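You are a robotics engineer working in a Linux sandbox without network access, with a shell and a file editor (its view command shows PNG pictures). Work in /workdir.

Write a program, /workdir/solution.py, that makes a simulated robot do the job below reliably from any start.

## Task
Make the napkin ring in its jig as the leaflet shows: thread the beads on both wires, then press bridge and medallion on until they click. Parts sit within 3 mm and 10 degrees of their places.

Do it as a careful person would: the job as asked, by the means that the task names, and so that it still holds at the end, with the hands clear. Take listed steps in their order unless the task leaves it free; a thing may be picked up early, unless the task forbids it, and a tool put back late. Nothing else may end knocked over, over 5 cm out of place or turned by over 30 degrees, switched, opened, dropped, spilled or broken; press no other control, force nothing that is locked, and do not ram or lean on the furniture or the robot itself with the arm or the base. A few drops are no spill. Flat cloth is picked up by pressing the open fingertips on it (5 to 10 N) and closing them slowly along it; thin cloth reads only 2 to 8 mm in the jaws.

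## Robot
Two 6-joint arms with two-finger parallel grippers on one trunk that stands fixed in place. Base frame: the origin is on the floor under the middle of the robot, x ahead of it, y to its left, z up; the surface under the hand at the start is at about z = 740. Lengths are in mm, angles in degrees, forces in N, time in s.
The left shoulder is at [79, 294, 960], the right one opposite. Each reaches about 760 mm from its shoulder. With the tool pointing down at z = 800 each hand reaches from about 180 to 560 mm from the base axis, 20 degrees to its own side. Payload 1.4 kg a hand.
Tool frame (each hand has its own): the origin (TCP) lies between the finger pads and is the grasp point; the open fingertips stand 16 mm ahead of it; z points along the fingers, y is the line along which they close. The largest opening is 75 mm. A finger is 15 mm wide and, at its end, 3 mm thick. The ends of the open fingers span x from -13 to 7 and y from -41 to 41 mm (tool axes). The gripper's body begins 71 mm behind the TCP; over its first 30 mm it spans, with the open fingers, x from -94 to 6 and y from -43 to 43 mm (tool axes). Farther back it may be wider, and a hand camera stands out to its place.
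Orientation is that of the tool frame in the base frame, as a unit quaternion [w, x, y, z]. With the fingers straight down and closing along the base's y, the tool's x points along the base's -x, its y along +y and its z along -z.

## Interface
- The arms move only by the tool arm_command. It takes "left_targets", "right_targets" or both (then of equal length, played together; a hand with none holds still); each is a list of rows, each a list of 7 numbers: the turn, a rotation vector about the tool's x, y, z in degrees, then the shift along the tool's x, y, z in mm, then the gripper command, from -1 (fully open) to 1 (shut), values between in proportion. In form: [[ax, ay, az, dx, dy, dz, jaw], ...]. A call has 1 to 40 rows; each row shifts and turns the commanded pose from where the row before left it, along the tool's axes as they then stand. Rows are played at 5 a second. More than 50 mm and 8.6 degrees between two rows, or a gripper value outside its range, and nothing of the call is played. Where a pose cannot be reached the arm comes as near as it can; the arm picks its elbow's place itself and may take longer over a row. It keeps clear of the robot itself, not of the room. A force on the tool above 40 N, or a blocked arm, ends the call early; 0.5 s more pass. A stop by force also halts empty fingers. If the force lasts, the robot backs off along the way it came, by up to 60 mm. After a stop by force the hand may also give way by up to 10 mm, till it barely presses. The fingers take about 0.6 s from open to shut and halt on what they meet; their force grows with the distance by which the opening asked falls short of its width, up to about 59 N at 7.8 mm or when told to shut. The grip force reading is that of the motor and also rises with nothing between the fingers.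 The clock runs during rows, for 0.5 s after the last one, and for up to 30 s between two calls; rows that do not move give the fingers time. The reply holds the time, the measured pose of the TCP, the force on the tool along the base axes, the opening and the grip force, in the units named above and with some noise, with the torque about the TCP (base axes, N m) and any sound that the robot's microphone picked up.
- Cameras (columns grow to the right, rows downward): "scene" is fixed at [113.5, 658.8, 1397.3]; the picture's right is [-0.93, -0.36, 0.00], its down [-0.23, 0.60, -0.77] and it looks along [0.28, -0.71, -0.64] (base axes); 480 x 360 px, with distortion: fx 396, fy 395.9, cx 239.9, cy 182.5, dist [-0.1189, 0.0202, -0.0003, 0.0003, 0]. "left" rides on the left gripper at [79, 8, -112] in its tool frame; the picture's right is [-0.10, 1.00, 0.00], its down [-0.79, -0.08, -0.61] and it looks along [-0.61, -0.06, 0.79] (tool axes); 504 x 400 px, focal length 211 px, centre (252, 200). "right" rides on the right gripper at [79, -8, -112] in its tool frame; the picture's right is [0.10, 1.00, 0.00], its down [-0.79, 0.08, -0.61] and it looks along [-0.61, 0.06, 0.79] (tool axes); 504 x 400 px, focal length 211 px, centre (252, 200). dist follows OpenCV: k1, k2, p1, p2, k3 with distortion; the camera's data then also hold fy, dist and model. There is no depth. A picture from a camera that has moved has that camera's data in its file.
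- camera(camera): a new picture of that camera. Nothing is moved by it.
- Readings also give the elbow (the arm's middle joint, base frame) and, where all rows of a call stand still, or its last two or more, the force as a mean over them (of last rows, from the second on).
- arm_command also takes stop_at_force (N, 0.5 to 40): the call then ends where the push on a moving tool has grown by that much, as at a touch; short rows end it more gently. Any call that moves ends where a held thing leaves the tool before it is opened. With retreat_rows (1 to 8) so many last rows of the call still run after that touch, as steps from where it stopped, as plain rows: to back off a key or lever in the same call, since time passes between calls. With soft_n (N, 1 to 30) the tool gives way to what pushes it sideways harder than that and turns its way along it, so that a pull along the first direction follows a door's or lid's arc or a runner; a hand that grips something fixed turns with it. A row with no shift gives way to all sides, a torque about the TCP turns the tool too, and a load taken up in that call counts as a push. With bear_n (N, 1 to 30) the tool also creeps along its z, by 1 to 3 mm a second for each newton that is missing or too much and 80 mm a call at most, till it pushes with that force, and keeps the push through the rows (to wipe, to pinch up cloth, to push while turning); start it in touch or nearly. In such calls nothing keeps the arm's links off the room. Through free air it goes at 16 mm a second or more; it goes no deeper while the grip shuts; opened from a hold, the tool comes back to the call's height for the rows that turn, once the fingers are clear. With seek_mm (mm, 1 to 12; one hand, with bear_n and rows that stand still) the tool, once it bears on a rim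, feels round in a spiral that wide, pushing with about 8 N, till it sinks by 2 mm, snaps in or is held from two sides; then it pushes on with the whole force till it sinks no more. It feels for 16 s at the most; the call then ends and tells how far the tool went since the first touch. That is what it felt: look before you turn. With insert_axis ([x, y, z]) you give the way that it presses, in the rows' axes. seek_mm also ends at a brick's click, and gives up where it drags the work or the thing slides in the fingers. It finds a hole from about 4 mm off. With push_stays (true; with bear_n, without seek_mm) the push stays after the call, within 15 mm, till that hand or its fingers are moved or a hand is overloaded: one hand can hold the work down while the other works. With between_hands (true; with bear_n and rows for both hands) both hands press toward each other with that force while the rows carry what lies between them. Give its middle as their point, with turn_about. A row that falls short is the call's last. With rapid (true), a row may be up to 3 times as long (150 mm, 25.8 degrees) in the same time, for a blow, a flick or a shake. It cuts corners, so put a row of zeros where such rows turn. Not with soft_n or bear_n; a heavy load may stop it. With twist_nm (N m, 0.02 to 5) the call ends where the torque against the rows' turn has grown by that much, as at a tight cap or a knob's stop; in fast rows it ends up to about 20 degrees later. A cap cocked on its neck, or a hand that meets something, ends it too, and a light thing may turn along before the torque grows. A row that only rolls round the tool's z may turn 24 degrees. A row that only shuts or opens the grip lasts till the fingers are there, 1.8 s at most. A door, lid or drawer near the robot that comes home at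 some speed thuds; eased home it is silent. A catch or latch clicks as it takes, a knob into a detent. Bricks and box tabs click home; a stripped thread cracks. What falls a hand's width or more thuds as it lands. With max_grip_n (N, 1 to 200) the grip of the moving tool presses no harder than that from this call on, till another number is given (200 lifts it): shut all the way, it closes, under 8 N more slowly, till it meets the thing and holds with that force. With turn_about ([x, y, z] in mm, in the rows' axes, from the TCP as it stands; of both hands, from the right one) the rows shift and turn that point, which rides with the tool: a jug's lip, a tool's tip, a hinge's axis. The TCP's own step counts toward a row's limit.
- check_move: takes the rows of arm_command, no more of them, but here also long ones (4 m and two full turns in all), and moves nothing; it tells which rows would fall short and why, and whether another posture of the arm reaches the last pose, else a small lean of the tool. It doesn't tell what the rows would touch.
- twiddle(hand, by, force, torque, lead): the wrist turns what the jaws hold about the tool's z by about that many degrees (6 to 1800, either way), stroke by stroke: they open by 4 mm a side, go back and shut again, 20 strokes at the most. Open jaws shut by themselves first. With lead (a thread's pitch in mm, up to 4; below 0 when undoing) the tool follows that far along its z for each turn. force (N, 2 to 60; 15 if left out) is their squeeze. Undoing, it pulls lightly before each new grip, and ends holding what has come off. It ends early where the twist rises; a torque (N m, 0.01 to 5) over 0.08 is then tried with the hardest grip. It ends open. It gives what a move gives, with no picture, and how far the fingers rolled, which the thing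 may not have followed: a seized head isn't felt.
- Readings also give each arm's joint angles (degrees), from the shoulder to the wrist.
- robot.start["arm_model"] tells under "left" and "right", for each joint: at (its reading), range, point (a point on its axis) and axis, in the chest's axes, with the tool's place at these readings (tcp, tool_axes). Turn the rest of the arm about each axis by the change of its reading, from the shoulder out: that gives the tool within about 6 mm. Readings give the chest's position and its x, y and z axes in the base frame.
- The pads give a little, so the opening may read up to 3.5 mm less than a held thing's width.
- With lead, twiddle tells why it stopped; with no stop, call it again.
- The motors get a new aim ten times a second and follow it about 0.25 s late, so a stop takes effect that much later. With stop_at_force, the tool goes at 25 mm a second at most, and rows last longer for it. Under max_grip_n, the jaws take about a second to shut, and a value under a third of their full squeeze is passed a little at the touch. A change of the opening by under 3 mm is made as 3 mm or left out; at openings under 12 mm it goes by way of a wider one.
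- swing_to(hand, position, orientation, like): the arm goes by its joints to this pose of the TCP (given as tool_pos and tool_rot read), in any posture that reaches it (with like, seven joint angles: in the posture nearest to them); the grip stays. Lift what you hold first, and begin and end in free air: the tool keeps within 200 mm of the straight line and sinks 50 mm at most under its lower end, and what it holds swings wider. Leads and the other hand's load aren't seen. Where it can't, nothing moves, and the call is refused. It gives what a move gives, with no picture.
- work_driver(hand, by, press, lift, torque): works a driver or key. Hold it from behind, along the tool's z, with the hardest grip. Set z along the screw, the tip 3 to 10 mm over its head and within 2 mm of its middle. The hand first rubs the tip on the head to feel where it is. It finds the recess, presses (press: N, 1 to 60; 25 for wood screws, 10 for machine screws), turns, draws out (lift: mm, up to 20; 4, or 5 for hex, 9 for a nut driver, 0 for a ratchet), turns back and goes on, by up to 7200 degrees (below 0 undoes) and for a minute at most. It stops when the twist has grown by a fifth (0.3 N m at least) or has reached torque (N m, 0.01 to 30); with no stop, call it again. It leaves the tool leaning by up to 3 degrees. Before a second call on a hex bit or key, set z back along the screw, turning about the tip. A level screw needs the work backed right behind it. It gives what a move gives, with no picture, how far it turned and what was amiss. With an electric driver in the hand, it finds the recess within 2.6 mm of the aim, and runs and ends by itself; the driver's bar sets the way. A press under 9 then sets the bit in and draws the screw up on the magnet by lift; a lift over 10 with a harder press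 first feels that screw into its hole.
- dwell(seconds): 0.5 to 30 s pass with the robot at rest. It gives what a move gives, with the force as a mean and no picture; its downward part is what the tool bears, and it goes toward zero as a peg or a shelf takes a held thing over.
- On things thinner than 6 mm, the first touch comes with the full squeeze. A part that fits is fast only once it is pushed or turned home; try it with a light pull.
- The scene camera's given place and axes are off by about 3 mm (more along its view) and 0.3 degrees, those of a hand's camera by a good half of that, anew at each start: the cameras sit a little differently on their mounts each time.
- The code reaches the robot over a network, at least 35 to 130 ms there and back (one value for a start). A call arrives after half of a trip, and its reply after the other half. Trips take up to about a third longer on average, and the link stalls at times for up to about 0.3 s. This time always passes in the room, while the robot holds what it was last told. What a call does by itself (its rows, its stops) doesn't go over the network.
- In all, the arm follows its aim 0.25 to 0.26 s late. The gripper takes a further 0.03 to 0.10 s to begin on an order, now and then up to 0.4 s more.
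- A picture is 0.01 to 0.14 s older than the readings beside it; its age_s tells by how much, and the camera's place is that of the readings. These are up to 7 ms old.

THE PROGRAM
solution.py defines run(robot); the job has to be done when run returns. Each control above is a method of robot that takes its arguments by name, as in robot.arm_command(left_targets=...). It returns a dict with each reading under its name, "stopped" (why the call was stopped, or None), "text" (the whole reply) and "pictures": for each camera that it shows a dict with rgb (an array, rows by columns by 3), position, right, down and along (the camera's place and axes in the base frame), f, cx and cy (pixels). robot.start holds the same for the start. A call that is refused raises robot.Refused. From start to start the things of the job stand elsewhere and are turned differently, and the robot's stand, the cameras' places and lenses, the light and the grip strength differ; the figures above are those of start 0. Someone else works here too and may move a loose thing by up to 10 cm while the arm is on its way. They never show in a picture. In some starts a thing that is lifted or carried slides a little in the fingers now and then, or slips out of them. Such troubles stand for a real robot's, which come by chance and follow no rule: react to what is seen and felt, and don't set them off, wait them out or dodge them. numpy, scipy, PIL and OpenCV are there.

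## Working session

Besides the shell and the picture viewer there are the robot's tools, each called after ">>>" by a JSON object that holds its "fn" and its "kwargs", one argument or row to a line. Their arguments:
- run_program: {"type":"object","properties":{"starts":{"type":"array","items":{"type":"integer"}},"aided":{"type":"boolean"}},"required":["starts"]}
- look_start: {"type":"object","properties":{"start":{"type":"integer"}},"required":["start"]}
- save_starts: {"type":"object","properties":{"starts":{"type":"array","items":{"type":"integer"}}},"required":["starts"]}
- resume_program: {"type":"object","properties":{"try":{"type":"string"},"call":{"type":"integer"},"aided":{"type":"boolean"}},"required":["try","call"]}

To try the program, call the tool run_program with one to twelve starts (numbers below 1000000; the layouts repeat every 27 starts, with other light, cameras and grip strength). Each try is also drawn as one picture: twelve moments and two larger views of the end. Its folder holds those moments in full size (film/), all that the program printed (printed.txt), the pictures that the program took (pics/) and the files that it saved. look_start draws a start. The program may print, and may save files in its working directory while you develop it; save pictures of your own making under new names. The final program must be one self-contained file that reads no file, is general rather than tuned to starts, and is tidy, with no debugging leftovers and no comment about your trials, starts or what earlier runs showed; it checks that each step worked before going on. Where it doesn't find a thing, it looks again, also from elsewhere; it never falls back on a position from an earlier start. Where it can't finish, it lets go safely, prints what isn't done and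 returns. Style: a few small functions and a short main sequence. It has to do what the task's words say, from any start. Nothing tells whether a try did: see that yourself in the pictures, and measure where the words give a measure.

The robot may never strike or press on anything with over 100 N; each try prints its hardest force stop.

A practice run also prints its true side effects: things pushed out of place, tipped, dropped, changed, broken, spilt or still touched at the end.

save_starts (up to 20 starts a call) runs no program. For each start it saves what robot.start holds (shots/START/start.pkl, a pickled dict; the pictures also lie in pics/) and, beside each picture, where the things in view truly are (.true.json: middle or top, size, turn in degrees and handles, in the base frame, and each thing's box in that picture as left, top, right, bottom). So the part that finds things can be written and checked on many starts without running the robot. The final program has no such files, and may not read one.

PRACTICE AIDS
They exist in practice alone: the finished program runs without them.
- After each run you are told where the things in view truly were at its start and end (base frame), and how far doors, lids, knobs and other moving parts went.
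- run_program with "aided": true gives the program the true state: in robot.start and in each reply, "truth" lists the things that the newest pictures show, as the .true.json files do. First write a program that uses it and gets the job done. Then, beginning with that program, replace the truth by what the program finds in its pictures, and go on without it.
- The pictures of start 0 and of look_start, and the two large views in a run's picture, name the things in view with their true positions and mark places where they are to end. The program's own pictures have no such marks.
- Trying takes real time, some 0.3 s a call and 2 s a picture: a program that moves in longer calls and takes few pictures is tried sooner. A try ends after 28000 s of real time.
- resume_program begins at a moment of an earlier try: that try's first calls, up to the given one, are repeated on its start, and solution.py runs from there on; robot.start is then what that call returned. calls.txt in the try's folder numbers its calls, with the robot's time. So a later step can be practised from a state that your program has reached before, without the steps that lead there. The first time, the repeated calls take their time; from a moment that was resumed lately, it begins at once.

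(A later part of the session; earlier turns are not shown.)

View /workdir/v/scenes0.png

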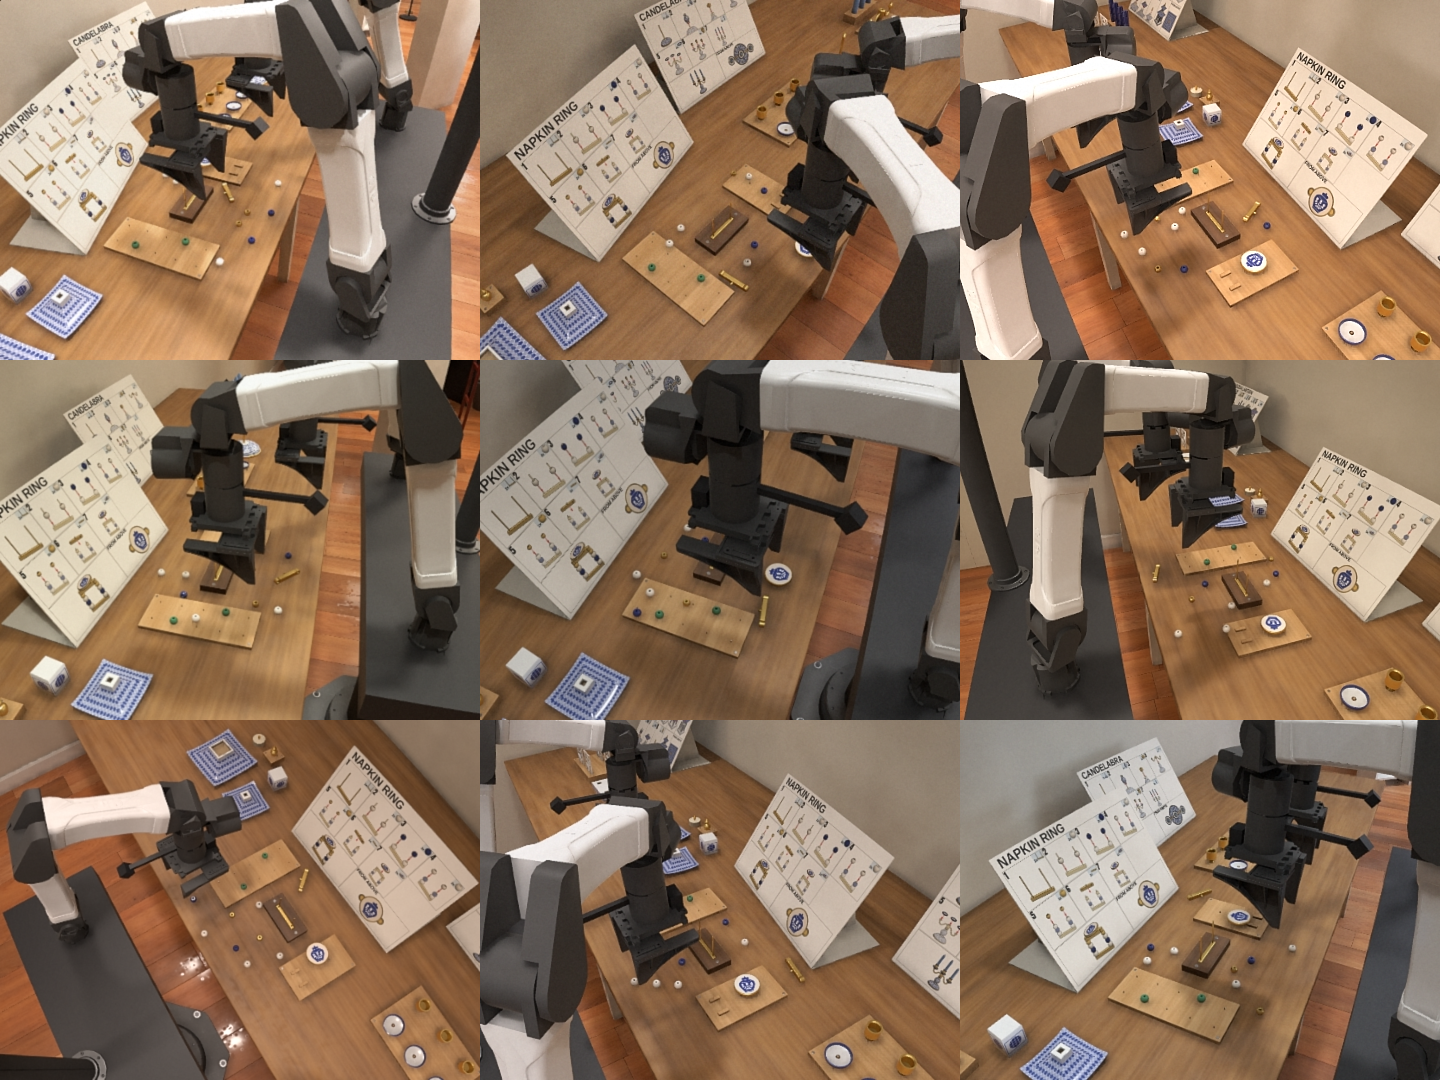

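View /workdir/v/scenes1.png

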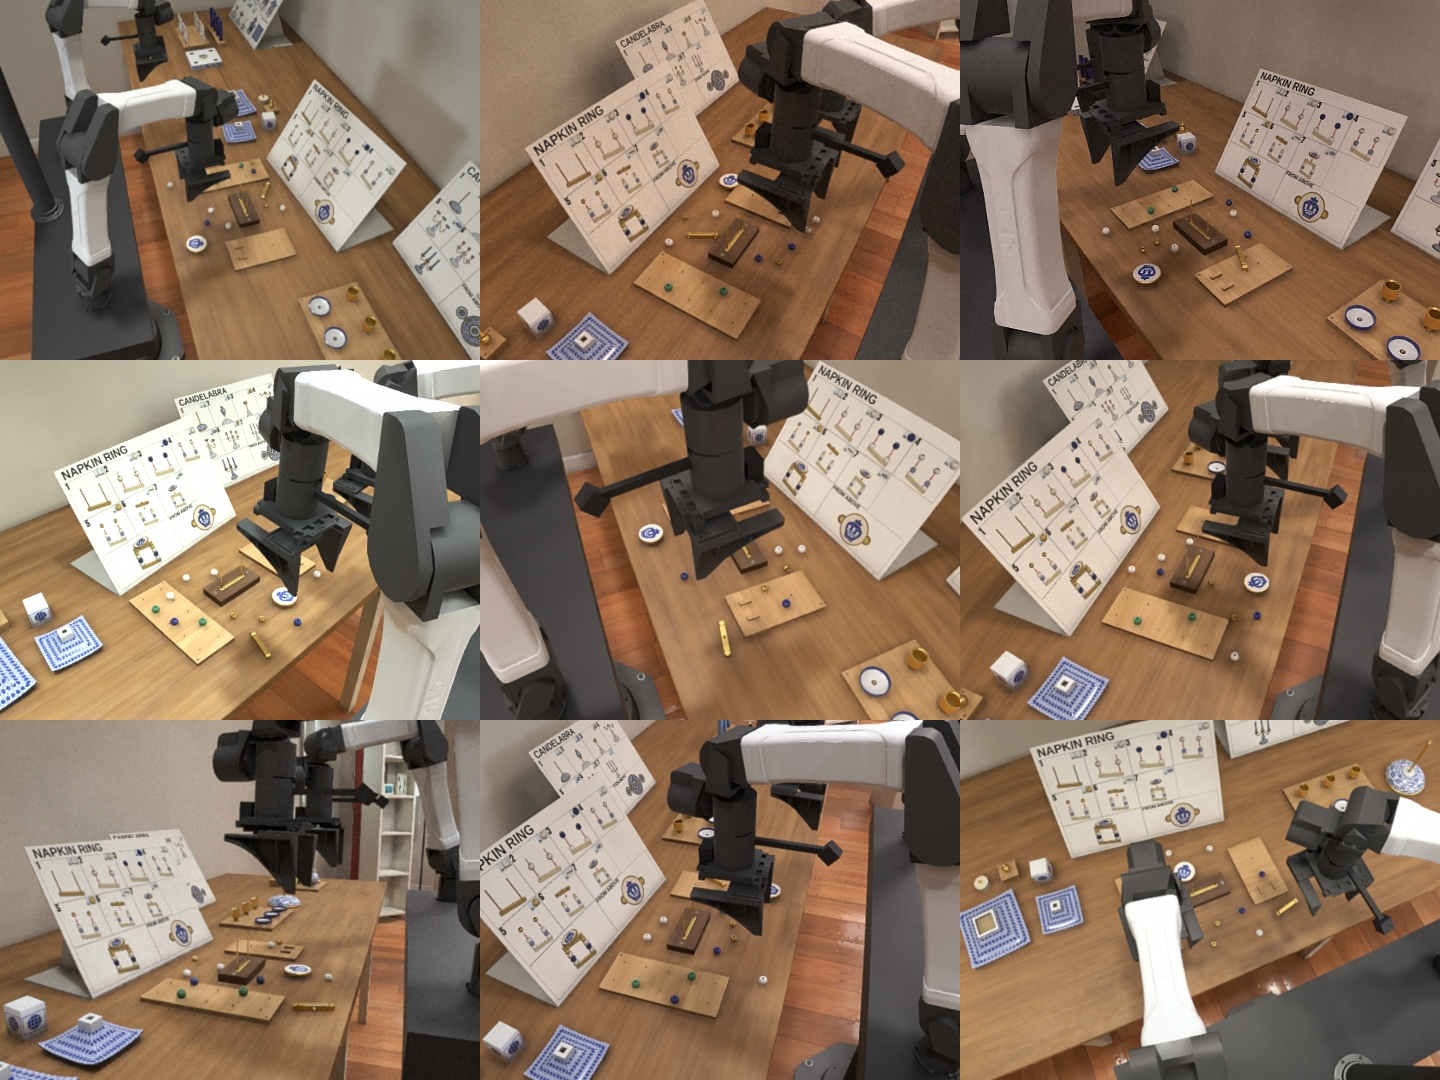

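View /workdir/v/scenes2.png

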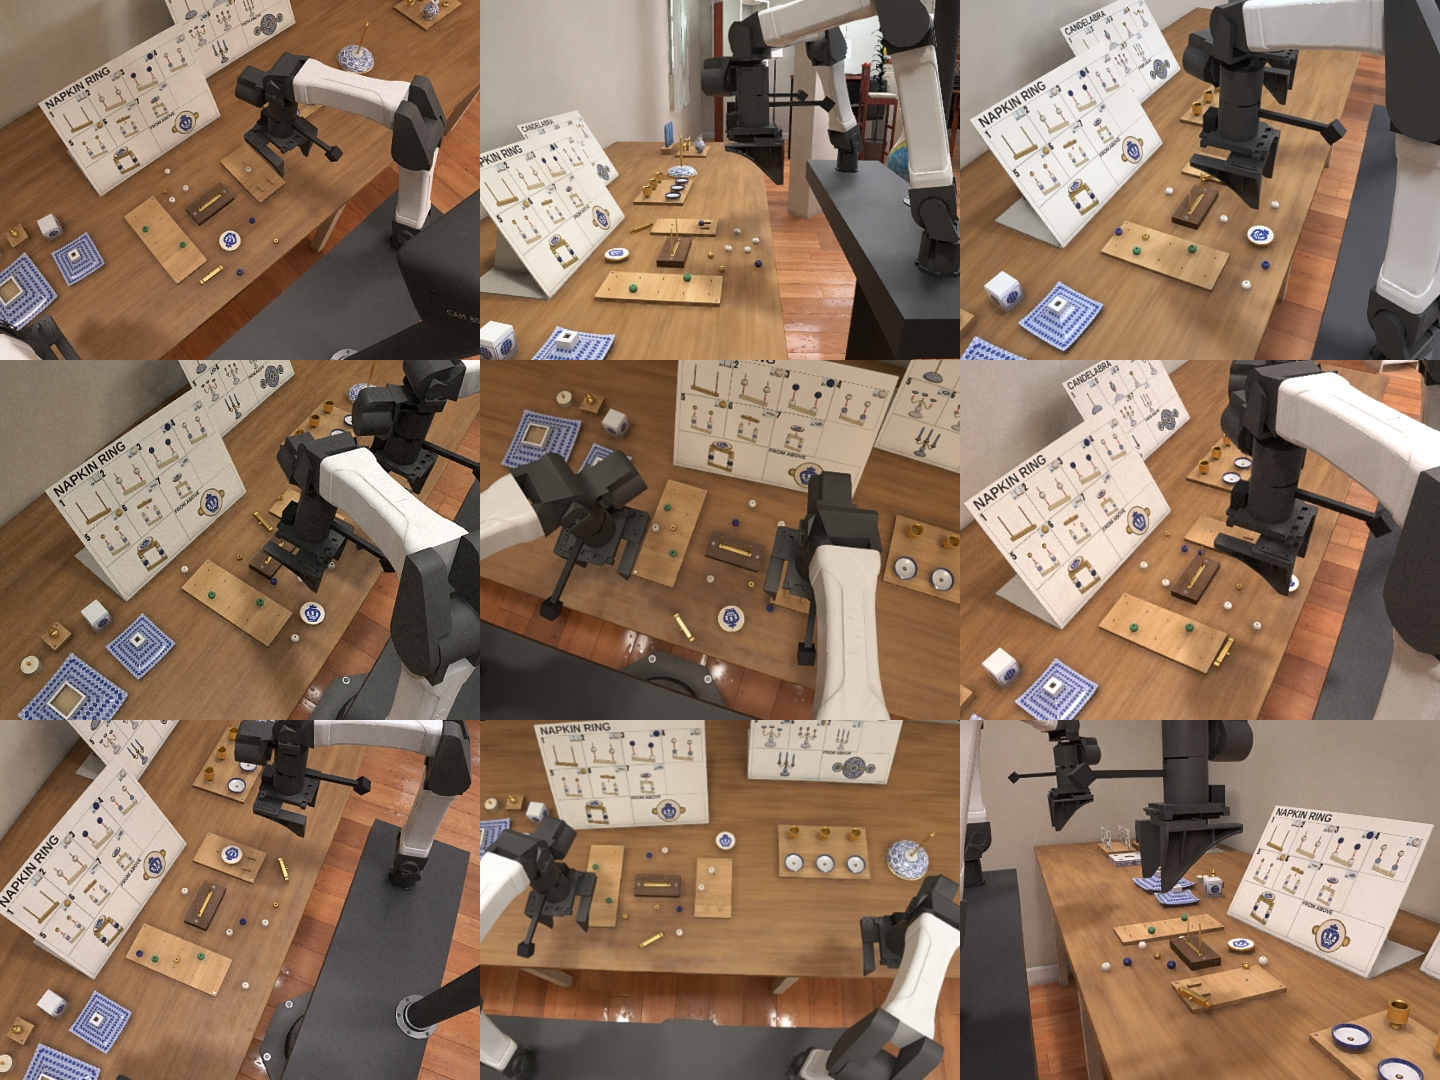

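View /workdir/runs/003_start1/pics/000_scene.png

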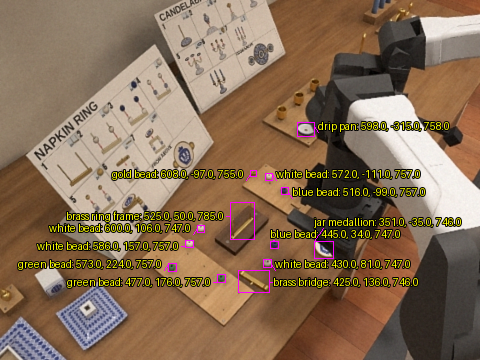

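```bash
cd /workdir; mkdir -p dev; cat > dev/base.py <<'EOF'
import numpy as np, pickle, time
from scipy.spatial.transform import Rotation as Rot
np.set_printoptions(precision=1, suppress=True, linewidth=200)
def rot_of(q): return Rot.from_quat([q[1],q[2],q[3],q[0]]).as_matrix()
DOWN=np.diag([-1.,1,-1])
def Rz(a): return Rot.from_euler('z',a,degrees=True).as_matrix()
def Ry(a): return Rot.from_euler('y',a,degrees=True).as_matrix()
def Rx(a): return Rot.from_euler('x',a,degrees=True).as_matrix()
def rows_between(p0,R0,p1,R1,jaw,step=40,turn=7):
    rv=Rot.from_matrix(R0.T@R1).as_rotvec(degrees=True)
    n=int(max(1,np.ceil(np.linalg.norm(p1-p0)/step),np.ceil(np.linalg.norm(rv)/turn)))
    rows=[];R=R0
    for i in range(n):
        rows.append([*(rv/n),*(R.T@(p1-p0)/n),jaw])
        R=R@Rot.from_rotvec(rv/n,degrees=True).as_matrix()
    return [[float(x) for x in r] for r in rows]
EOF
cat dev/base.py > solution.py; cat >> solution.py <<'EOF'
def run(robot):
    r=robot.start
    print(r.keys())
    print([m for m in dir(robot) if not m.startswith('_')])
    def show(tag,r,h='left'):
        print(tag,r['time'],r[h+'_tool_pos'],r[h+'_tool_rot'],r[h+'_ft_force'],r[h+'_joint angles'],r['stopped'],list(r.get('pictures',{})))
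    r=robot.arm_command(left_targets=[[0,0,0,0,0,0,-1]]);print(r['text']);print(r.keys());show('zero',r)
    for i in range(3):
        r=robot.arm_command(left_targets=[[0,0,0,0,0,0,-1]]);show('zero',r)
    for ax in range(3):
        for d in [20,-20,1,1,1,1,1,-1,-1,-1,-1,-1]:
            row=[0]*6+[-1];row[3+ax]=d
            r=robot.arm_command(left_targets=[row]);show(f'ax{ax} {d}',r)
    p=np.array(r['left_tool_pos']);R=rot_of(r['left_tool_rot'])
    R1=Ry(-20)@DOWN;p1=np.array([560,100,900.])
    print(robot.check_move(left_targets=rows_between(p,R,p1,R1,-1))['text'])
    r=robot.arm_command(left_targets=rows_between(p,R,p1,R1,-1));show('leaf',r)
    r=robot.camera(camera='left');print(r['text']);print(r.keys())
    p,R=p1,R1
    for p1,R1 in [(np.array([600,150,900.]),Ry(-20)@DOWN),(np.array([600,100,850.]),Ry(-10)@DOWN),(np.array([475,50,870.]),DOWN),(np.array([475,75,845.]),DOWN),(np.array([411,-13,850.]),DOWN)][:4]:
        r=robot.arm_command(left_targets=rows_between(p,R,p1,R1,-1));show('m',r);print(p1)
        r=robot.camera(camera='left');p,R=p1,R1
EOF
```

```text
(no output)
```

>>> {"fn": "run_program", "kwargs": {
  "starts": [0],
  "aided": true
}}

```text
start 0: the program ran to its end; ended at 39 s after 51 calls; force stops 0; side effects: none; picture: runs/004_start0/film.png
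truly, at the start (base frame, mm): white bead middle [303.0, -92.0, 747.0], turned 109.0 degrees; blue bead middle [286.0, 16.0, 747.0], turned 41.0 degrees; blue bead middle [300.0, 113.0, 747.0], turned -138.0 degrees; white bead middle [340.0, 193.0, 748.0], turned -85.0 degrees; white bead middle [587.0, -19.0, 747.0], turned 163.0 degrees; gold bead middle [344.0, 75.0, 745.0], turned 123.0 degrees; gold bead middle [339.0, 34.0, 745.0], turned 68.0 degrees; brass bridge middle [411.0, -13.0, 746.0], turned 130.0 degrees; jar medallion middle [510.0, -100.0, 756.0], turned -90.0 degrees; green bead middle [427.0, 176.0, 757.0], turned 180.0 degrees; green bead middle [523.0, 224.0, 757.0], turned 180.0 degrees; brass ring frame middle [475.0, 50.0, 785.0], turned -90.0 degrees; drip pan middle [548.0, -315.0, 758.0], turned 180.0 degrees; small roof middle [570.0, 403.0, 762.0], turned -95.0 degrees; candle cup middle [632.0, -315.0, 770.0], turned 180.0 degrees; drip pan middle [548.0, -400.0, 758.0], turned 180.0 degrees
truly, at the end (base frame, mm): white bead middle [303.0, -92.0, 747.0], turned 109.0 degrees; blue bead middle [286.0, 16.0, 747.0], turned 41.0 degrees; blue bead middle [300.0, 113.0, 747.0], turned -138.0 degrees; white bead middle [340.0, 193.0, 748.0], turned -85.0 degrees; white bead middle [587.0, -19.0, 747.0], turned 163.0 degrees; gold bead middle [344.0, 75.0, 745.0], turned 123.0 degrees; gold bead middle [339.0, 34.0, 745.0], turned 68.0 degrees; brass bridge middle [411.0, -13.0, 746.0], turned 130.0 degrees; jar medallion middle [510.0, -100.0, 756.0], turned -90.0 degrees; brass ring frame middle [475.0, 50.0, 785.0], turned -90.0 degrees; green bead middle [427.0, 176.0, 757.0], turned 180.0 degrees; green bead middle [523.0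, 224.0, 757.0], turned 180.0 degrees; leaflet middle [755.0, 97.0, 873.0], turned -77.0 degrees; small roof middle [570.0, 403.0, 762.0], turned -95.0 degrees; drip pan middle [548.0, -315.0, 758.0], turned 180.0 degrees; upper storey middle [685.0, 414.0, 765.0], turned -98.0 degrees
 [18.2, 16.5, 0.0, 88.3, 75.1, 90.2, 17.9] None []
ax1 -1 22.7 [346.7, 191.1, 968.5] [0.002, 0.003, 1.0, 0.001] [-0.3, 0.2, 0.5] [18.4, 16.6, 0.0, 88.1, 75.1, 90.2, 18.1] None []
ax2 20 23.5 [346.1, 190.6, 951.2] [0.003, 0.003, 1.0, 0.001] [0.9, -0.1, 0.6] [18.5, 16.6, 0.0, 92.0, 71.2, 90.2, 18.2] None []
ax2 -20 24.4 [346.4, 191.3, 969.3] [0.002, 0.001, 1.0, 0.001] [-2.5, 0.5, -1.7] [18.3, 16.5, 0.0, 88.0, 75.4, 90.2, 18.2] None []
ax2 1 25.2 [347.1, 191.3, 969.3] [0.003, 0.001, 1.0, 0.001] [-1.2, -0.7, -0.5] [18.3, 16.6, 0.0, 87.9, 75.3, 90.2, 18.2] None []
ax2 1 26.0 [347.2, 191.3, 968.5] [0.003, 0.001, 1.0, 0.001] [0.1, -0.6, 1.6] [18.3, 16.6, 0.0, 88.1, 75.1, 90.2, 18.1] None []
ax2 1 26.8 [346.5, 191.6, 967.1] [0.002, 0.001, 1.0, 0.001] [0.2, -0.6, 0.5] [18.3, 16.6, 0.0, 88.5, 74.8, 90.2, 18.2] None []
ax2 1 27.6 [346.7, 190.9, 965.7] [0.002, 0.002, 1.0, 0.001] [0.2, 0.8, 0.6] [18.4, 16.6, 0.0, 88.8, 74.5, 90.2, 18.2] None []
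ax2 1 28.4 [346.1, 191.4, 964.3] [0.001, 0.002, 1.0, 0.001] [1.5, -0.9, 0.8] [18.3, 16.5, 0.0, 89.1, 74.3, 90.2, 18.1] None []
ax2 -1 29.2 [345.9, 191.4, 964.3] [0.001, 0.002, 1.0, 0.002] [1.3, -0.5, 0.7] [18.3, 16.6, 0.0, 89.1, 74.3, 90.2, 18.2] None []
ax2 -1 30.0 [346.0, 191.2, 965.2] [0.001, 0.002, 1.0, 0.001] [0.8, -0.9, -1.6] [18.4, 16.5, 0.0, 89.0, 74.4, 90.2, 18.1] None []
ax2 -1 30.8 [347.2, 191.1, 966.3] [0.003, 0.002, 1.0, 0.001] [-4.5, 1.1, -1.5] [18.3, 16.6, 0.0, 88.6, 74.5, 90.2, 18.1] None []
ax2 -1 31.6 [347.2, 190.5, 967.3] [0.003, 0.002, 1.0, 0.001] [-0.9, 0.6, -0.7] [18.4, 16.6, 0.0, 88.4, 74.7, 90.2, 18.2] None []
ax2 -1 32.5 [347.0, 190.5, 968.4] [0.003, 0.002, 1.0, 0.001] [-1.4, 1.0, -1.8] [18.4, 16.6, 0.0, 88.1, 75.0, 90.2, 18.2] None []
every row is in reach
leaf 34.7 [562.5, 97.8, 900.7] [0.177, -0.001, 0.984, -0.005] [-3.7, 2.2, -0.5] [22.4, 64.4, 0.0, 23.9, 72.6, 97.1, 21.3] None []
taken
dict_keys(['stopped', 'text', 'taken', 'truth', 'pictures'])
m 35.8 [568.3, 110.7, 898.2] [0.175, -0.001, 0.985, 0.0] [2.2, -1.5, -0.3] [21.0, 67.2, 0.0, 18.8, 75.1, 97.1, 19.9] None []
[600. 150. 900.]
m 36.7 [566.8, 109.6, 896.2] [0.171, 0.0, 0.985, -0.001] [-2.1, 0.8, -1.0] [21.1, 67.1, 0.0, 19.4, 75.0, 96.9, 20.0] None []
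[600. 100. 850.]
m 38.2 [437.7, 63.9, 895.6] [0.079, 0.0, 0.997, 0.006] [4.7, -2.5, 0.6] [31.1, 42.9, 0.0, 63.8, 65.8, 95.3, 30.7] None []
[475.  50. 870.]
m 39.1 [444.2, 85.3, 871.6] [0.085, -0.001, 0.996, 0.0] [2.9, -2.9, -0.2] [28.3, 41.1, 0.0, 72.5, 57.8, 94.7, 28.1] None []
[475.  75. 845.]
```

```bash
cd /workdir; ls runs/004_start0 runs/004_start0/*/; head -c 6000 runs/004_start0/printed.txt; head -5 runs/004_start0/calls.txt
```

```text
runs/004_start0:
calls.txt
film
film.png
pics
printed.txt
solution.py

runs/004_start0/film/:
00_0s.png
01_6s.png
02_6s.png
03_11s.png
04_17s.png
05_17s.png
06_23s.png
07_23s.png
08_28s.png
09_35s.png
10_35s.png
11_39s.png

runs/004_start0/pics/:
000_left.json
000_left.png
000_right.json
000_right.png
000_scene.json
000_scene.png
049_left.json
049_left.png
051_left.json
051_left.png
053_left.json
053_left.png
055_left.json
055_left.png
057_left.json
057_left.png
dict_keys(['stopped', 'text', 'time', 'left_tool_pos', 'left_tool_rot', 'left_ft_force', 'left_torque', 'left_opening', 'left_grip_force', 'left_joint angles', 'left_elbow', 'right_tool_pos', 'right_tool_rot', 'right_ft_force', 'right_torque', 'right_opening', 'right_grip_force', 'right_joint angles', 'right_elbow', 'chest position', 'chest axes', 'truth', 'pictures', 'arm_model'])
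['Refused', 'start']
time: 0.8
left_tool_pos: [347.0, 190.7, 969.0]
left_tool_rot: [0.003, 0.002, 1.0, 0.001]
left_ft_force: [0.0, 0.7, -1.4]
left_mean force: [-0.56, 0.16, -0.02]
left_torque: [-0.01, -0.02, -0.02]
left_opening: 75.0
left_grip_force: 0.0
left_joint angles: [18.4, 16.6, 0.0, 88.0, 75.2, 90.2, 18.2]
left_elbow: [151.1, 269.9, 1213.1]
right_tool_pos: [319.7, -100.0, 969.0]
right_tool_rot: [0.003, -0.001, 1.0, 0.001]
right_ft_force: [0.0, -0.1, -0.1]
right_mean force: [0.34, 0.0, 0.2]
right_torque: [-0.01, 0.0, -0.01]
right_opening: 75.0
right_grip_force: 0.0
right_joint angles: [33.4, 19.9, 0.0, 83.6, 76.2, 90.1, 33.3]
right_elbow: [151.9, -238.9, 1208.0]
left joints allow a turn about the tool's z of: [140.0, -100.0]
chest position: [0.1, -0.0, 960.0]
chest axes: [[1.0, 0.0, 0.0], [0.0, 1.0, 0.0], [0.0, 0.0, 1.0]]
dict_keys(['stopped', 'text', 'time', 'left_tool_pos', 'left_tool_rot', 'left_ft_force', 'left_mean force', 'left_torque', 'left_opening', 'left_grip_force', 'left_joint angles', 'left_elbow', 'right_tool_pos', 'right_tool_rot', 'right_ft_force', 'right_mean force', 'right_torque', 'right_opening', 'right_grip_force', 'right_joint angles', 'right_elbow', "left joints allow a turn about the tool's z of", 'chest position', 'chest axes', 'truth', 'pictures'])
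zero 0.8 [347.0, 190.7, 969.0] [0.003, 0.002, 1.0, 0.001] [0.0, 0.7, -1.4] [18.4, 16.6, 0.0, 88.0, 75.2, 90.2, 18.2] None []
zero 1.6 [347.0, 190.7, 969.0] [0.003, 0.002, 1.0, 0.001] [-0.1, 0.0, 0.2] [18.4, 16.6, 0.0, 88.0, 75.2, 90.2, 18.2] None []
zero 2.4 [347.0, 190.7, 969.0] [0.003, 0.002, 1.0, 0.001] [0.3, -0.1, 0.9] [18.4, 16.6, 0.0, 88.0, 75.2, 90.2, 18.2] None []
zero 3.2 [347.0, 190.7, 969.0] [0.003, 0.002, 1.0, 0.001] [0.4, -0.3, 0.5] [18.4, 16.6, 0.0, 88.0, 75.2, 90.2, 18.2] None []
ax0 20 4.1 [326.1, 190.6, 968.9] [0.001, 0.003, 1.0, 0.001] [3.3, -0.7, 1.7] [19.6, 12.3, 0.0, 93.4, 74.2, 90.2, 19.3] None []
ax0 -20 4.9 [345.1, 190.4, 968.9] [0.004, 0.001, 1.0, 0.0] [-3.2, 0.4, -1.6] [18.5, 16.1, 0.0, 88.5, 75.0, 90.2, 18.4] None []
ax0 1 5.7 [345.4, 190.4, 968.9] [0.004, 0.001, 1.0, 0.0] [-2.2, 0.2, -0.6] [18.5, 16.1, 0.0, 88.5, 74.9, 90.2, 18.4] None []
ax0 1 6.5 [345.1, 190.5, 968.9] [0.004, 0.001, 1.0, 0.0] [1.0, -0.3, 0.2] [18.5, 16.1, 0.0, 88.6, 74.9, 90.2, 18.4] None []
ax0 1 7.3 [345.1, 190.5, 968.8] [0.004, 0.001, 1.0, 0.0] [0.9, -0.5, 0.4] [18.5, 16.1, 0.0, 88.6, 74.9, 90.2, 18.4] None []
ax0 1 8.1 [343.6, 190.4, 968.6] [0.003, 0.002, 1.0, 0.001] [1.8, -1.3, 0.0] [18.6, 15.9, 0.0, 89.0, 74.9, 90.2, 18.4] None []
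ax0 1 8.9 [342.5, 191.0, 968.5] [0.002, 0.001, 1.0, 0.001] [1.9, -0.9, 1.5] [18.6, 15.7, 0.0, 89.3, 74.9, 90.2, 18.4] None []
ax0 -1 9.8 [343.1, 190.5, 968.5] [0.003, 0.001, 1.0, 0.001] [0.8, -0.5, -0.2] [18.6, 15.8, 0.0, 89.1, 74.9, 90.2, 18.4] None []
ax0 -1 10.6 [343.1, 190.5, 968.5] [0.003, 0.001, 1.0, 0.001] [0.3, 0.0, 0.4] [18.6, 15.8, 0.0, 89.1, 74.9, 90.2, 18.4] None []
ax0 -1 11.4 [344.8, 190.6, 968.6] [0.003, 0.001, 1.0, 0.001] [-3.0, 0.0, -1.8] [18.5, 16.1, 0.0, 88.7, 74.9, 90.2, 18.4] None []
ax0 -1 12.2 [345.8, 190.6, 968.8] [0.003, 0.001, 1.0, 0.001] [-1.7, 0.8, -0.6] [18.4, 16.3, 0.0, 88.4, 75.0, 90.2, 18.4] None []
ax0 -1 13.0 [347.2, 190.3, 969.2] [0.003, 0.001, 1.0, 0.001] [-1.7, 0.5, -0.8] [18.4, 16.6, 0.0, 87.9, 75.1, 90.2, 18.3] None []
ax1 20 13.8 [348.0, 209.5, 967.9] [0.001, 0.0, 1.0, 0.002] [1.1, -0.1, 0.3] [15.3, 15.7, 0.0, 89.4, 74.8, 90.2, 15.3] None []
ax1 -20 14.6 [347.6, 191.1, 968.3] [0.004, 0.003, 1.0, 0.001] [-0.5, 0.0, -0.4] [18.3, 16.7, 0.0, 88.0, 75.0, 90.2, 18.0] None []
ax1 1 15.4 [348.1, 191.1, 968.3] [0.004, 0.003, 1.0, 0.001] [-2.4, 0.5, -0.1] [18.3, 16.7, 0.0, 87.9, 75.0, 90.2, 18.0] None []
ax1 1 16.2 [348.6, 192.2, 968.4] [0.003, 0.001, 1.0, 0.001] [0.4, -0.1, -0.2] [18.1, 16.7, 0.0, 87.9, 75.0, 90.2, 17.9] None []
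ax1 1 17.1 [348.4, 193.6, 968.0] [0.003, 0.001, 1.0, 0.001] [2.0, -1.1, 0.8] [17.8, 16.7, 0.0, 88.1, 75.0, 90.2, 17.8] None []
ax1 1 17.9 [348.3, 193.6, 968.0] [0.003, 0.001, 1.0, 0.001] [1.6, -0.5, 0.1] [17.8, 16.7, 0.0, 88.1, 75.0, 90.2, 17.8] None []
ax1 1 18.7 [348.3, 195.0, 968.5] [0.003, 0.0, 1.0, 0.001] [1.7, -0.8, 0.3] [17.6, 16.6, 0.0, 88.1, 75.1, 90.2, 17.6] None []
ax1 -1 19.5 [347.8, 194.3, 968.8] [0.002, 0.001, 1.0, 0.001] [0.4, 0.2, -0.1] [17.8, 16.6, 0.0, 88.0, 75.2, 90.2, 17.6] None []
ax1 -1 20.3 [347.0, 193.5, 968.5] [0.002, 0.003, 1.0, 0.001] [1.3, -0.6, 0.3] [18.0, 16.5, 0.0, 88.2, 75.2, 90.2, 17.7] None []
ax1 -1 21.1 [346.5, 192.6, 968.2] [0.001, 0.003, 1.0, 0.001] [2.2, -0.3, 0.9] [18.1, 16.5, 0.0, 88.3, 75.1, 90.2, 17.8] None []
ax1 -1 21.9 [346.4, 192.2, 968.1] [0.001, 0.003, 1.0, 0.001] [0.8, 1.2, -0.9] [18.2, 16.5, 0.0, 88.3, 75.1, 90.2, 17.9] None []
ax1 -1 22.7 [346.7, 191.1, 968.5] [0.002, 0.003, 1.0, 0.001] [-0.3, 0.2, 0.5] [18.4, 16.6, 0.0, 88.1, 75.1, 90.2, 18.1] None []
ax2 20 23.5 [346.1, 190.6, 951.2] [0.003, 0.003, 1.0, 0.001] [0.9, -0.1, 0.6] [18.5, 16.6, 0.0, 92.0, 71.2, 90.2, 18.2] None []
ax2 -20 24.4 [346.4, 191.3, 969.3] [0.002, 0.001, 1.0, 0.001] [-2.5, 0.5, -1.7] [18.3, 16.5, 0.0, 88.0, 75.4, 90.2, 18.2] None []
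ax2 1 25.2 [347.1, 191.3, 969.3] [0.003, 0.001, 1.0, 0.001] [-1.2, -0.7, -0.5] [18.3, 16.6, 0.0, 87.9, 75.3, 90.2, 18.2] None []
ax2 1 26.0 [347.2, 191.3, 968.5] [0.003, 0.001, 1.0, 0.001] [0.1, -0.6, 1.6] [18.3, 16.6, 0.0, 88.1, 75.1, 90.2, 18.1] None []
ax2 1 26.8 [346.5, 191.6, 967.1] [0.002, 0.001, 1.0, 0.001] [0.2, -0.6, 0.5] [18.3, 16.6, 0.0, 88.5, 74.8, 90.2, 18.2] None []
ax2 1 27.6 [346.7, 190.9, 965.7] [0.002, 0.002, 1.0, 0.001] [0.2, 0.8, 0.6] [18.4, 16.6, 0.0, 88.8, 74.5, 90.2, 18.2] No1 0.8 s arm_command
2 1.6 s arm_command
3 2.4 s arm_command
4 3.2 s arm_command
5 4.1 s arm_command
```

```bash
cd /workdir; cat > dev/view.py <<'EOF'
import sys
from PIL import Image, ImageDraw
# usage: view.py out scale cols [crop x0,y0,x1,y1 (after rotation) or -] files...
out,scale,cols,crop=sys.argv[1],float(sys.argv[2]),int(sys.argv[3]),sys.argv[4]
ims=[]
for f in sys.argv[5:]:
    im=Image.open(f).convert('RGB')
    if 'scene' not in f and 'film' not in f: im=im.rotate(180)
    if crop!='-': im=im.crop([int(v) for v in crop.split(',')])
    im=im.resize((int(im.width*scale),int(im.height*scale)),Image.BICUBIC)
    ImageDraw.Draw(im).text((3,3),f.split('/')[-1],fill=(255,255,0))
    ims.append(im)
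w=max(i.width for i in ims);h=max(i.height for i in ims)
W=Image.new('RGB',(w*min(cols,len(ims)),h*((len(ims)+cols-1)//cols)))
for k,i in enumerate(ims): W.paste(i,(w*(k%cols),h*(k//cols)))
W.save(out)
EOF
python3 dev/view.py v/a.png 1.6 2 - runs/004_start0/pics/0{49,53,55,57}_left.png
```

```text
(no output)
```

View /workdir/v/a.png

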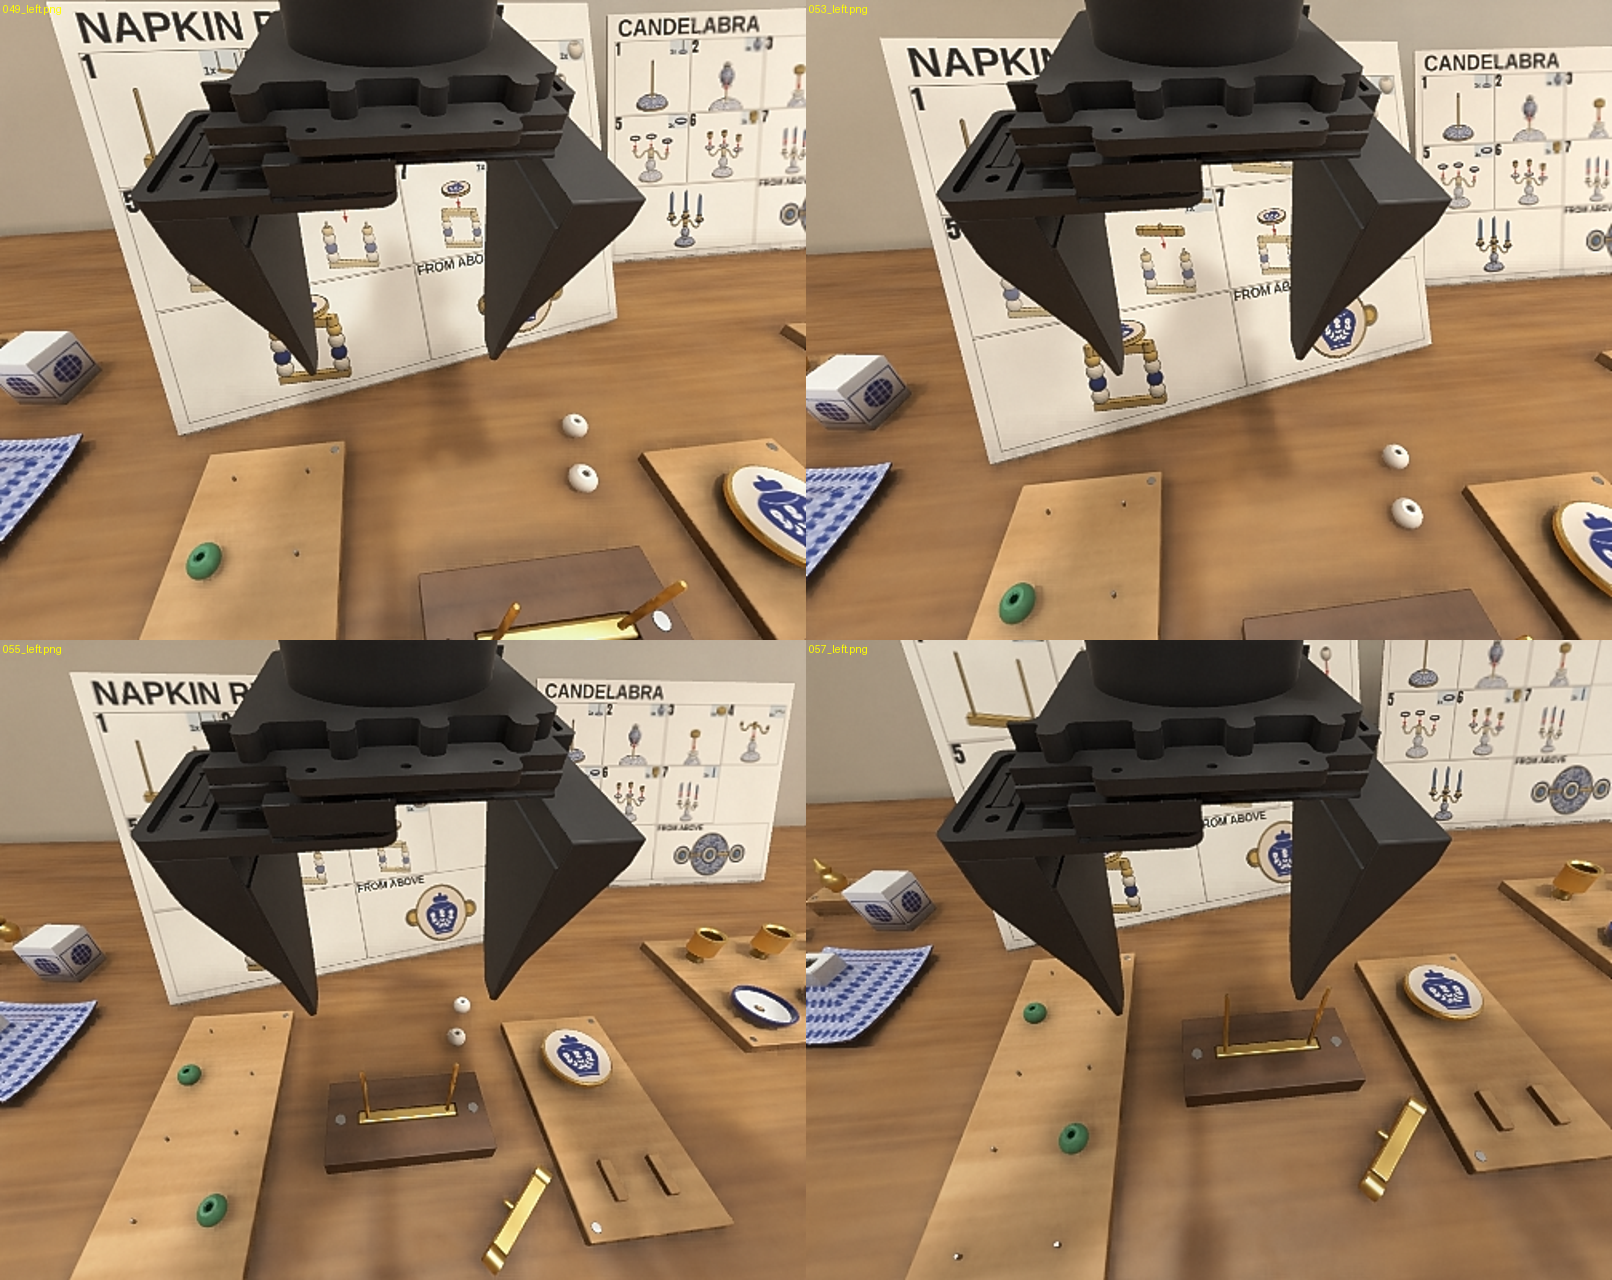

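```bash
cd /workdir; cat > dev/t1.py <<'EOF'
import sys; sys.path.insert(0,'dev')
from base import *
np.set_printoptions(precision=2)
for s in [0,1,9,12,18,25]:
    d=pickle.load(open(f'shots/{s}/start.pkl','rb'))
    for h in ['left','right']:
        m=d['arm_model'][h];P=np.array(m['point']);A=np.array(m['axis']);T=np.array(m['tool_axes']);tcp=np.array(m['tcp'])
        # wrist point
        a,b=A[5],A[6];t=np.linalg.lstsq(np.c_[a,-b],P[6]-P[5],rcond=None)[0];W=P[5]+a*t[0]
        e1=P[3]-P[1];e2=P[4]-P[3];e3=W-P[4]
        rad=np.cross(A[1],[0,0,1]);ang=lambda e:np.degrees(np.arctan2(e@rad,e[2]))
        q=m['at']
        print(s,h,P[0],'L',np.array([np.linalg.norm((P[1]-P[0])[:2]),*[np.linalg.norm(e) for e in (e1,e2,e3)]]),'W',T@(W-tcp),'ang',np.array([np.degrees(np.arctan2(rad[1],rad[0]))+q[0]*(1 if h=='left' else -1),ang(e1)-q[1],ang(e2)-q[1]-q[3],ang(e3)%360-q[1]-q[3]-q[4]]),np.array(d[h+'_tool_pos']),d['chest position'])
        p=d['pictures'][h];R=rot_of(d[h+'_tool_rot'])
        print('      cam',R.T@(p['position']-d[h+'_tool_pos']),R.T@p['along'],p['f'],p['cx'],p['cy'],p.get('dist'),p['rgb'].shape)
EOF
python3 dev/t1.py; python3 -c "
import pickle
for s in range(27):
    d=pickle.load(open(f'shots/{s}/start.pkl','rb'))
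    print(s,d['left_tool_pos'],d['right_tool_pos'],[ (d['pictures'][c]['f'],d['pictures'][c].get('dist') is not None) for c in ['left','right','scene']],d['pictures']['scene']['position'])
"
```

```text
0 left [ 60.  300.  -40.9] L [ 20.02 263.95 252.22  73.94] W [ -44.07    0.05 -166.28] ang [  0.    -0.   -13.75  -0.06] [347.  190.5 969. ] [0.1, -0.0, 960.0]
      cam [  78.69    9.01 -111.7 ] [-0.61 -0.06  0.79] 210.9 252.0 200.0 None (400, 504, 3)
0 right [  60.  -300.   -40.9] L [ 20.   263.97 252.2   73.93] W [ -43.99   -0.07 -166.35] ang [ -0.    -0.01 -13.76  -0.04] [ 319.7 -100.2  969. ] [0.1, -0.0, 960.0]
      cam [  78.95   -7.02 -110.79] [-0.61  0.06  0.79] 210.9 252.0 200.0 None (400, 504, 3)
1 left [ 60.  300.  -40.9] L [ 20.01 264.01 252.27  73.98] W [ -43.98    0.04 -166.31] ang [ -0.    -0.01 -13.76   0.03] [ 254.8   97.3 1017.1] [-0.1, -0.1, 959.9]
      cam [  80.66    7.91 -112.09] [-0.61 -0.06  0.79] 210.9 252.0 200.0 None (400, 504, 3)
1 right [  60.  -300.   -40.9] L [ 20.01 263.95 252.24  74.06] W [ -44.     -0.05 -166.28] ang [  0.    -0.01 -13.77  -0.05] [ 311.8 -120.2  969.1] [-0.1, -0.1, 959.9]
      cam [  79.68   -7.66 -110.89] [-0.61  0.06  0.79] 210.9 252.0 200.0 None (400, 504, 3)
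9 left [ 60.  300.  -40.9] L [ 20.   264.04 252.23  74.  ] W [ -44.      0.04 -166.36] ang [ -0.    -0.   -13.75  -0.02] [273.9 441.  966.5] [0.0, -0.0, 959.9]
      cam [  77.75    8.01 -112.2 ] [-0.61 -0.06  0.79] 210.9 252.0 200.0 None (400, 504, 3)
9 right [  60.  -300.   -40.9] L [ 19.98 263.96 252.31  73.93] W [ -43.96    0.08 -166.3 ] ang [  0.    -0.   -13.77   0.  ] [ 307.  -131.9  969. ] [0.0, -0.0, 959.9]
      cam [  78.18   -8.05 -111.39] [-0.61  0.06  0.79] 210.9 252.0 200.0 None (400, 504, 3)
12 left [ 60.  300.  -40.9] L [ 20.04 264.02 252.22  73.95] W [ -43.97    0.01 -166.33] ang [ -0.    -0.02 -13.76  -0.05] [ 291.9  161.9 1016.6] [-0.0, 0.1, 960.1]
      cam [  78.04    8.54 -111.74] [-0.61 -0.06  0.79] 210.9 252.0 200.0 None (400, 504, 3)
12 right [  60.  -300.   -40.9] L [ 19.97 264.03 252.22  73.98] W [ -43.92    0.06 -166.31] ang [  0.     0.   -13.75  -0.  ] [ 316.3 -108.2  969.1] [-0.0, 0.1, 960.1]
      cam [  78.49   -7.08 -111.  ] [-0.61  0.06  0.79] 210.9 252.0 200.0 None (400, 504, 3)
18 left [ 60.  300.  -40.9] L [ 20.   264.03 252.25  74.03] W [ -44.07    0.02 -166.22] ang [  0.    -0.01 -13.75  -0.06] [283.6 427.8 967.7] [0.1, -0.2, 960.1]
      cam [  79.25    6.34 -112.2 ] [-0.61 -0.06  0.79] 210.9 252.0 200.0 None (400, 504, 3)
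18 right [  60.  -300.   -40.9] L [ 19.96 264.03 252.27  73.98] W [ -43.94   -0.02 -166.28] ang [ -0.     0.01 -13.75   0.03] [ 343.8 -195.2  969. ] [0.1, -0.2, 960.1]
      cam [  79.27   -8.18 -110.77] [-0.61  0.06  0.79] 210.9 252.0 200.0 None (400, 504, 3)
25 left [ 60.  300.  -40.9] L [ 19.99 263.99 252.3   74.04] W [ -44.02    0.06 -166.27] ang [ -0.     0.   -13.76   0.04] [344.9 192.3 969. ] [-0.1, -0.1, 959.8]
      cam [  80.32    8.91 -111.32] [-0.61 -0.06  0.79] 210.9 252.0 200.0 None (400, 504, 3)
25 right [  60.  -300.   -40.9] L [ 20.01 264.05 252.26  73.97] W [ -44.01    0.01 -166.29] ang [ -0.    -0.01 -13.75  -0.  ] [ 267.1 -454.9  968.3] [-0.1, -0.1, 959.8]
      cam [  78.8    -6.83 -111.08] [-0.61  0.06  0.79] 210.9 252.0 200.0 None (400, 504, 3)
0 [347.0, 190.5, 969.0] [319.7, -100.2, 969.0] [(210.9, False), (210.9, False), (396.0, True)] [ 113.5  658.8 1397.3]
1 [254.8, 97.3, 1017.1] [311.8, -120.2, 969.1] [(210.9, False), (210.9, False), (434.2, True)] [ 170.3  488.7 1559.5]
2 [304.2, 139.2, 968.7] [308.9, -128.8, 969.2] [(210.9, False), (210.9, False), (434.2, True)] [ 164.1 -613.1 1488.1]
3 [355.3, 304.2, 968.7] [272.9, -18.9, 968.9] [(210.9, False), (210.9, False), (420.4, True)] [ 266.3  806.8 1381.1]
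4 [329.9, 293.2, 1020.4] [273.2, -21.3, 968.6] [(210.9, False), (210.9, False), (434.2, True)] [ 258.7  635.8 1454.7]
5 [265.8, 65.2, 1002.6] [303.3, -140.5, 999.9] [(210.9, False), (210.9, False), (388.4, True)] [ 160.2 -736.5 1352.4]
6 [317.6, 235.6, 968.7] [293.7, -404.3, 965.9] [(210.9, False), (210.9, False), (434.2, True)] [ 247.2 -149.4 1814.1]
7 [339.9, 274.3, 968.4] [269.6, -47.5, 968.9] [(210.9, False), (210.9, False), (434.2, True)] [ 151.2 -506.8 1479.8]
8 [295.9, 156.3, 1001.2] [316.6, -107.5, 969.0] [(210.9, False), (210.9, False), (434.2, True)] [ 186.4  687.2 1369. ]
9 [273.9, 441.0, 966.5] [307.0, -131.9, 969.0] [(210.9, False), (210.9, False), (434.2, True)] [ 209.6 -865.6 1677.1]
10 [300.1, 145.7, 1022.8] [322.5, -90.2, 968.8] [(210.9, False), (210.9, False), (434.2, True)] [ 181.7  592.4 1457. ]
11 [344.2, 192.6, 968.9] [260.7, -80.9, 1015.9] [(210.9, False), (210.9, False), (434.2, True)] [  40.8 -613.4 1314.1]
12 [291.9, 161.9, 1016.6] [316.3, -108.2, 969.1] [(210.9, False), (210.9, False), (434.2, True)] [  29.4  547.5 1401.9]
13 [294.8, 406.3, 967.3] [298.9, -257.2, 1033.8] [(210.9, False), (210.9, False), (417.6, True)] [ 205.8 -585.8 1406.8]
14 [306.1, 133.2, 968.9] [320.8, -94.1, 968.7] [(210.9, False), (210.9, False), (434.2, True)] [ 230.2  641.4 1462. ]
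15 [320.0, 231.9, 968.4] [317.9, -102.2, 969.0] [(210.9, False), (210.9, False), (434.2, True)] [ 176.4  838.9 1062.5]
16 [349.9, 183.0, 968.9] [303.7, -138.4, 969.0] [(210.9, False), (210.9, False), (433.9, True)] [ 282.8  670.4 1411.1]
17 [310.1, 244.2, 968.9] [265.6, -66.6, 998.2] [(210.9, False), (210.9, False), (414.8, True)] [ 120.   265.  1723.3]
18 [283.6, 427.8, 967.7] [343.8, -195.2, 969.0] [(210.9, False), (210.9, False), (434.2, True)] [  53.1  212.4 1789. ]
19 [304.9, 137.2, 968.7] [322.3, -86.7, 969.2] [(210.9, False), (210.9, False), (384.1, True)] [ 364.5  837.9 1155.1]
20 [302.1, 144.7, 968.9] [347.6, -188.1, 968.9] [(210.9, False), (210.9, False), (434.2, True)] [ 180.2  652.2 1378.3]
21 [315.4, 108.8, 968.9] [258.1, -89.8, 1009.6] [(210.9, False), (210.9, False), (434.2, True)] [ 204.4  500.5 1599.7]
22 [321.7, 92.1, 968.9] [365.0, -234.3, 969.0] [(210.9, False), (210.9, False), (434.2, True)] [ 222.9 -146.4 1659.2]
23 [256.8, 95.3, 1020.6] [336.1, -207.9, 968.7] [(210.9, False), (210.9, False), (434.2, True)] [ 188.   514.6 1448.6]
24 [303.7, 383.2, 961.2] [302.1, -254.4, 1008.4] [(210.9, False), (210.9, False), (434.2, True)] [ 221.3  268.6 1719.9]
25 [344.9, 192.3, 969.0] [267.1, -454.9, 968.3] [(210.9, False), (210.9, False), (420.8, True)] [ 113.5 -129.4 1793.2]
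26 [275.0, 439.0, 966.0] [337.7, -205.7, 968.7] [(210.9, False), (210.9, False), (434.2, True)] [ 175.9 -723.  1101.3]
```

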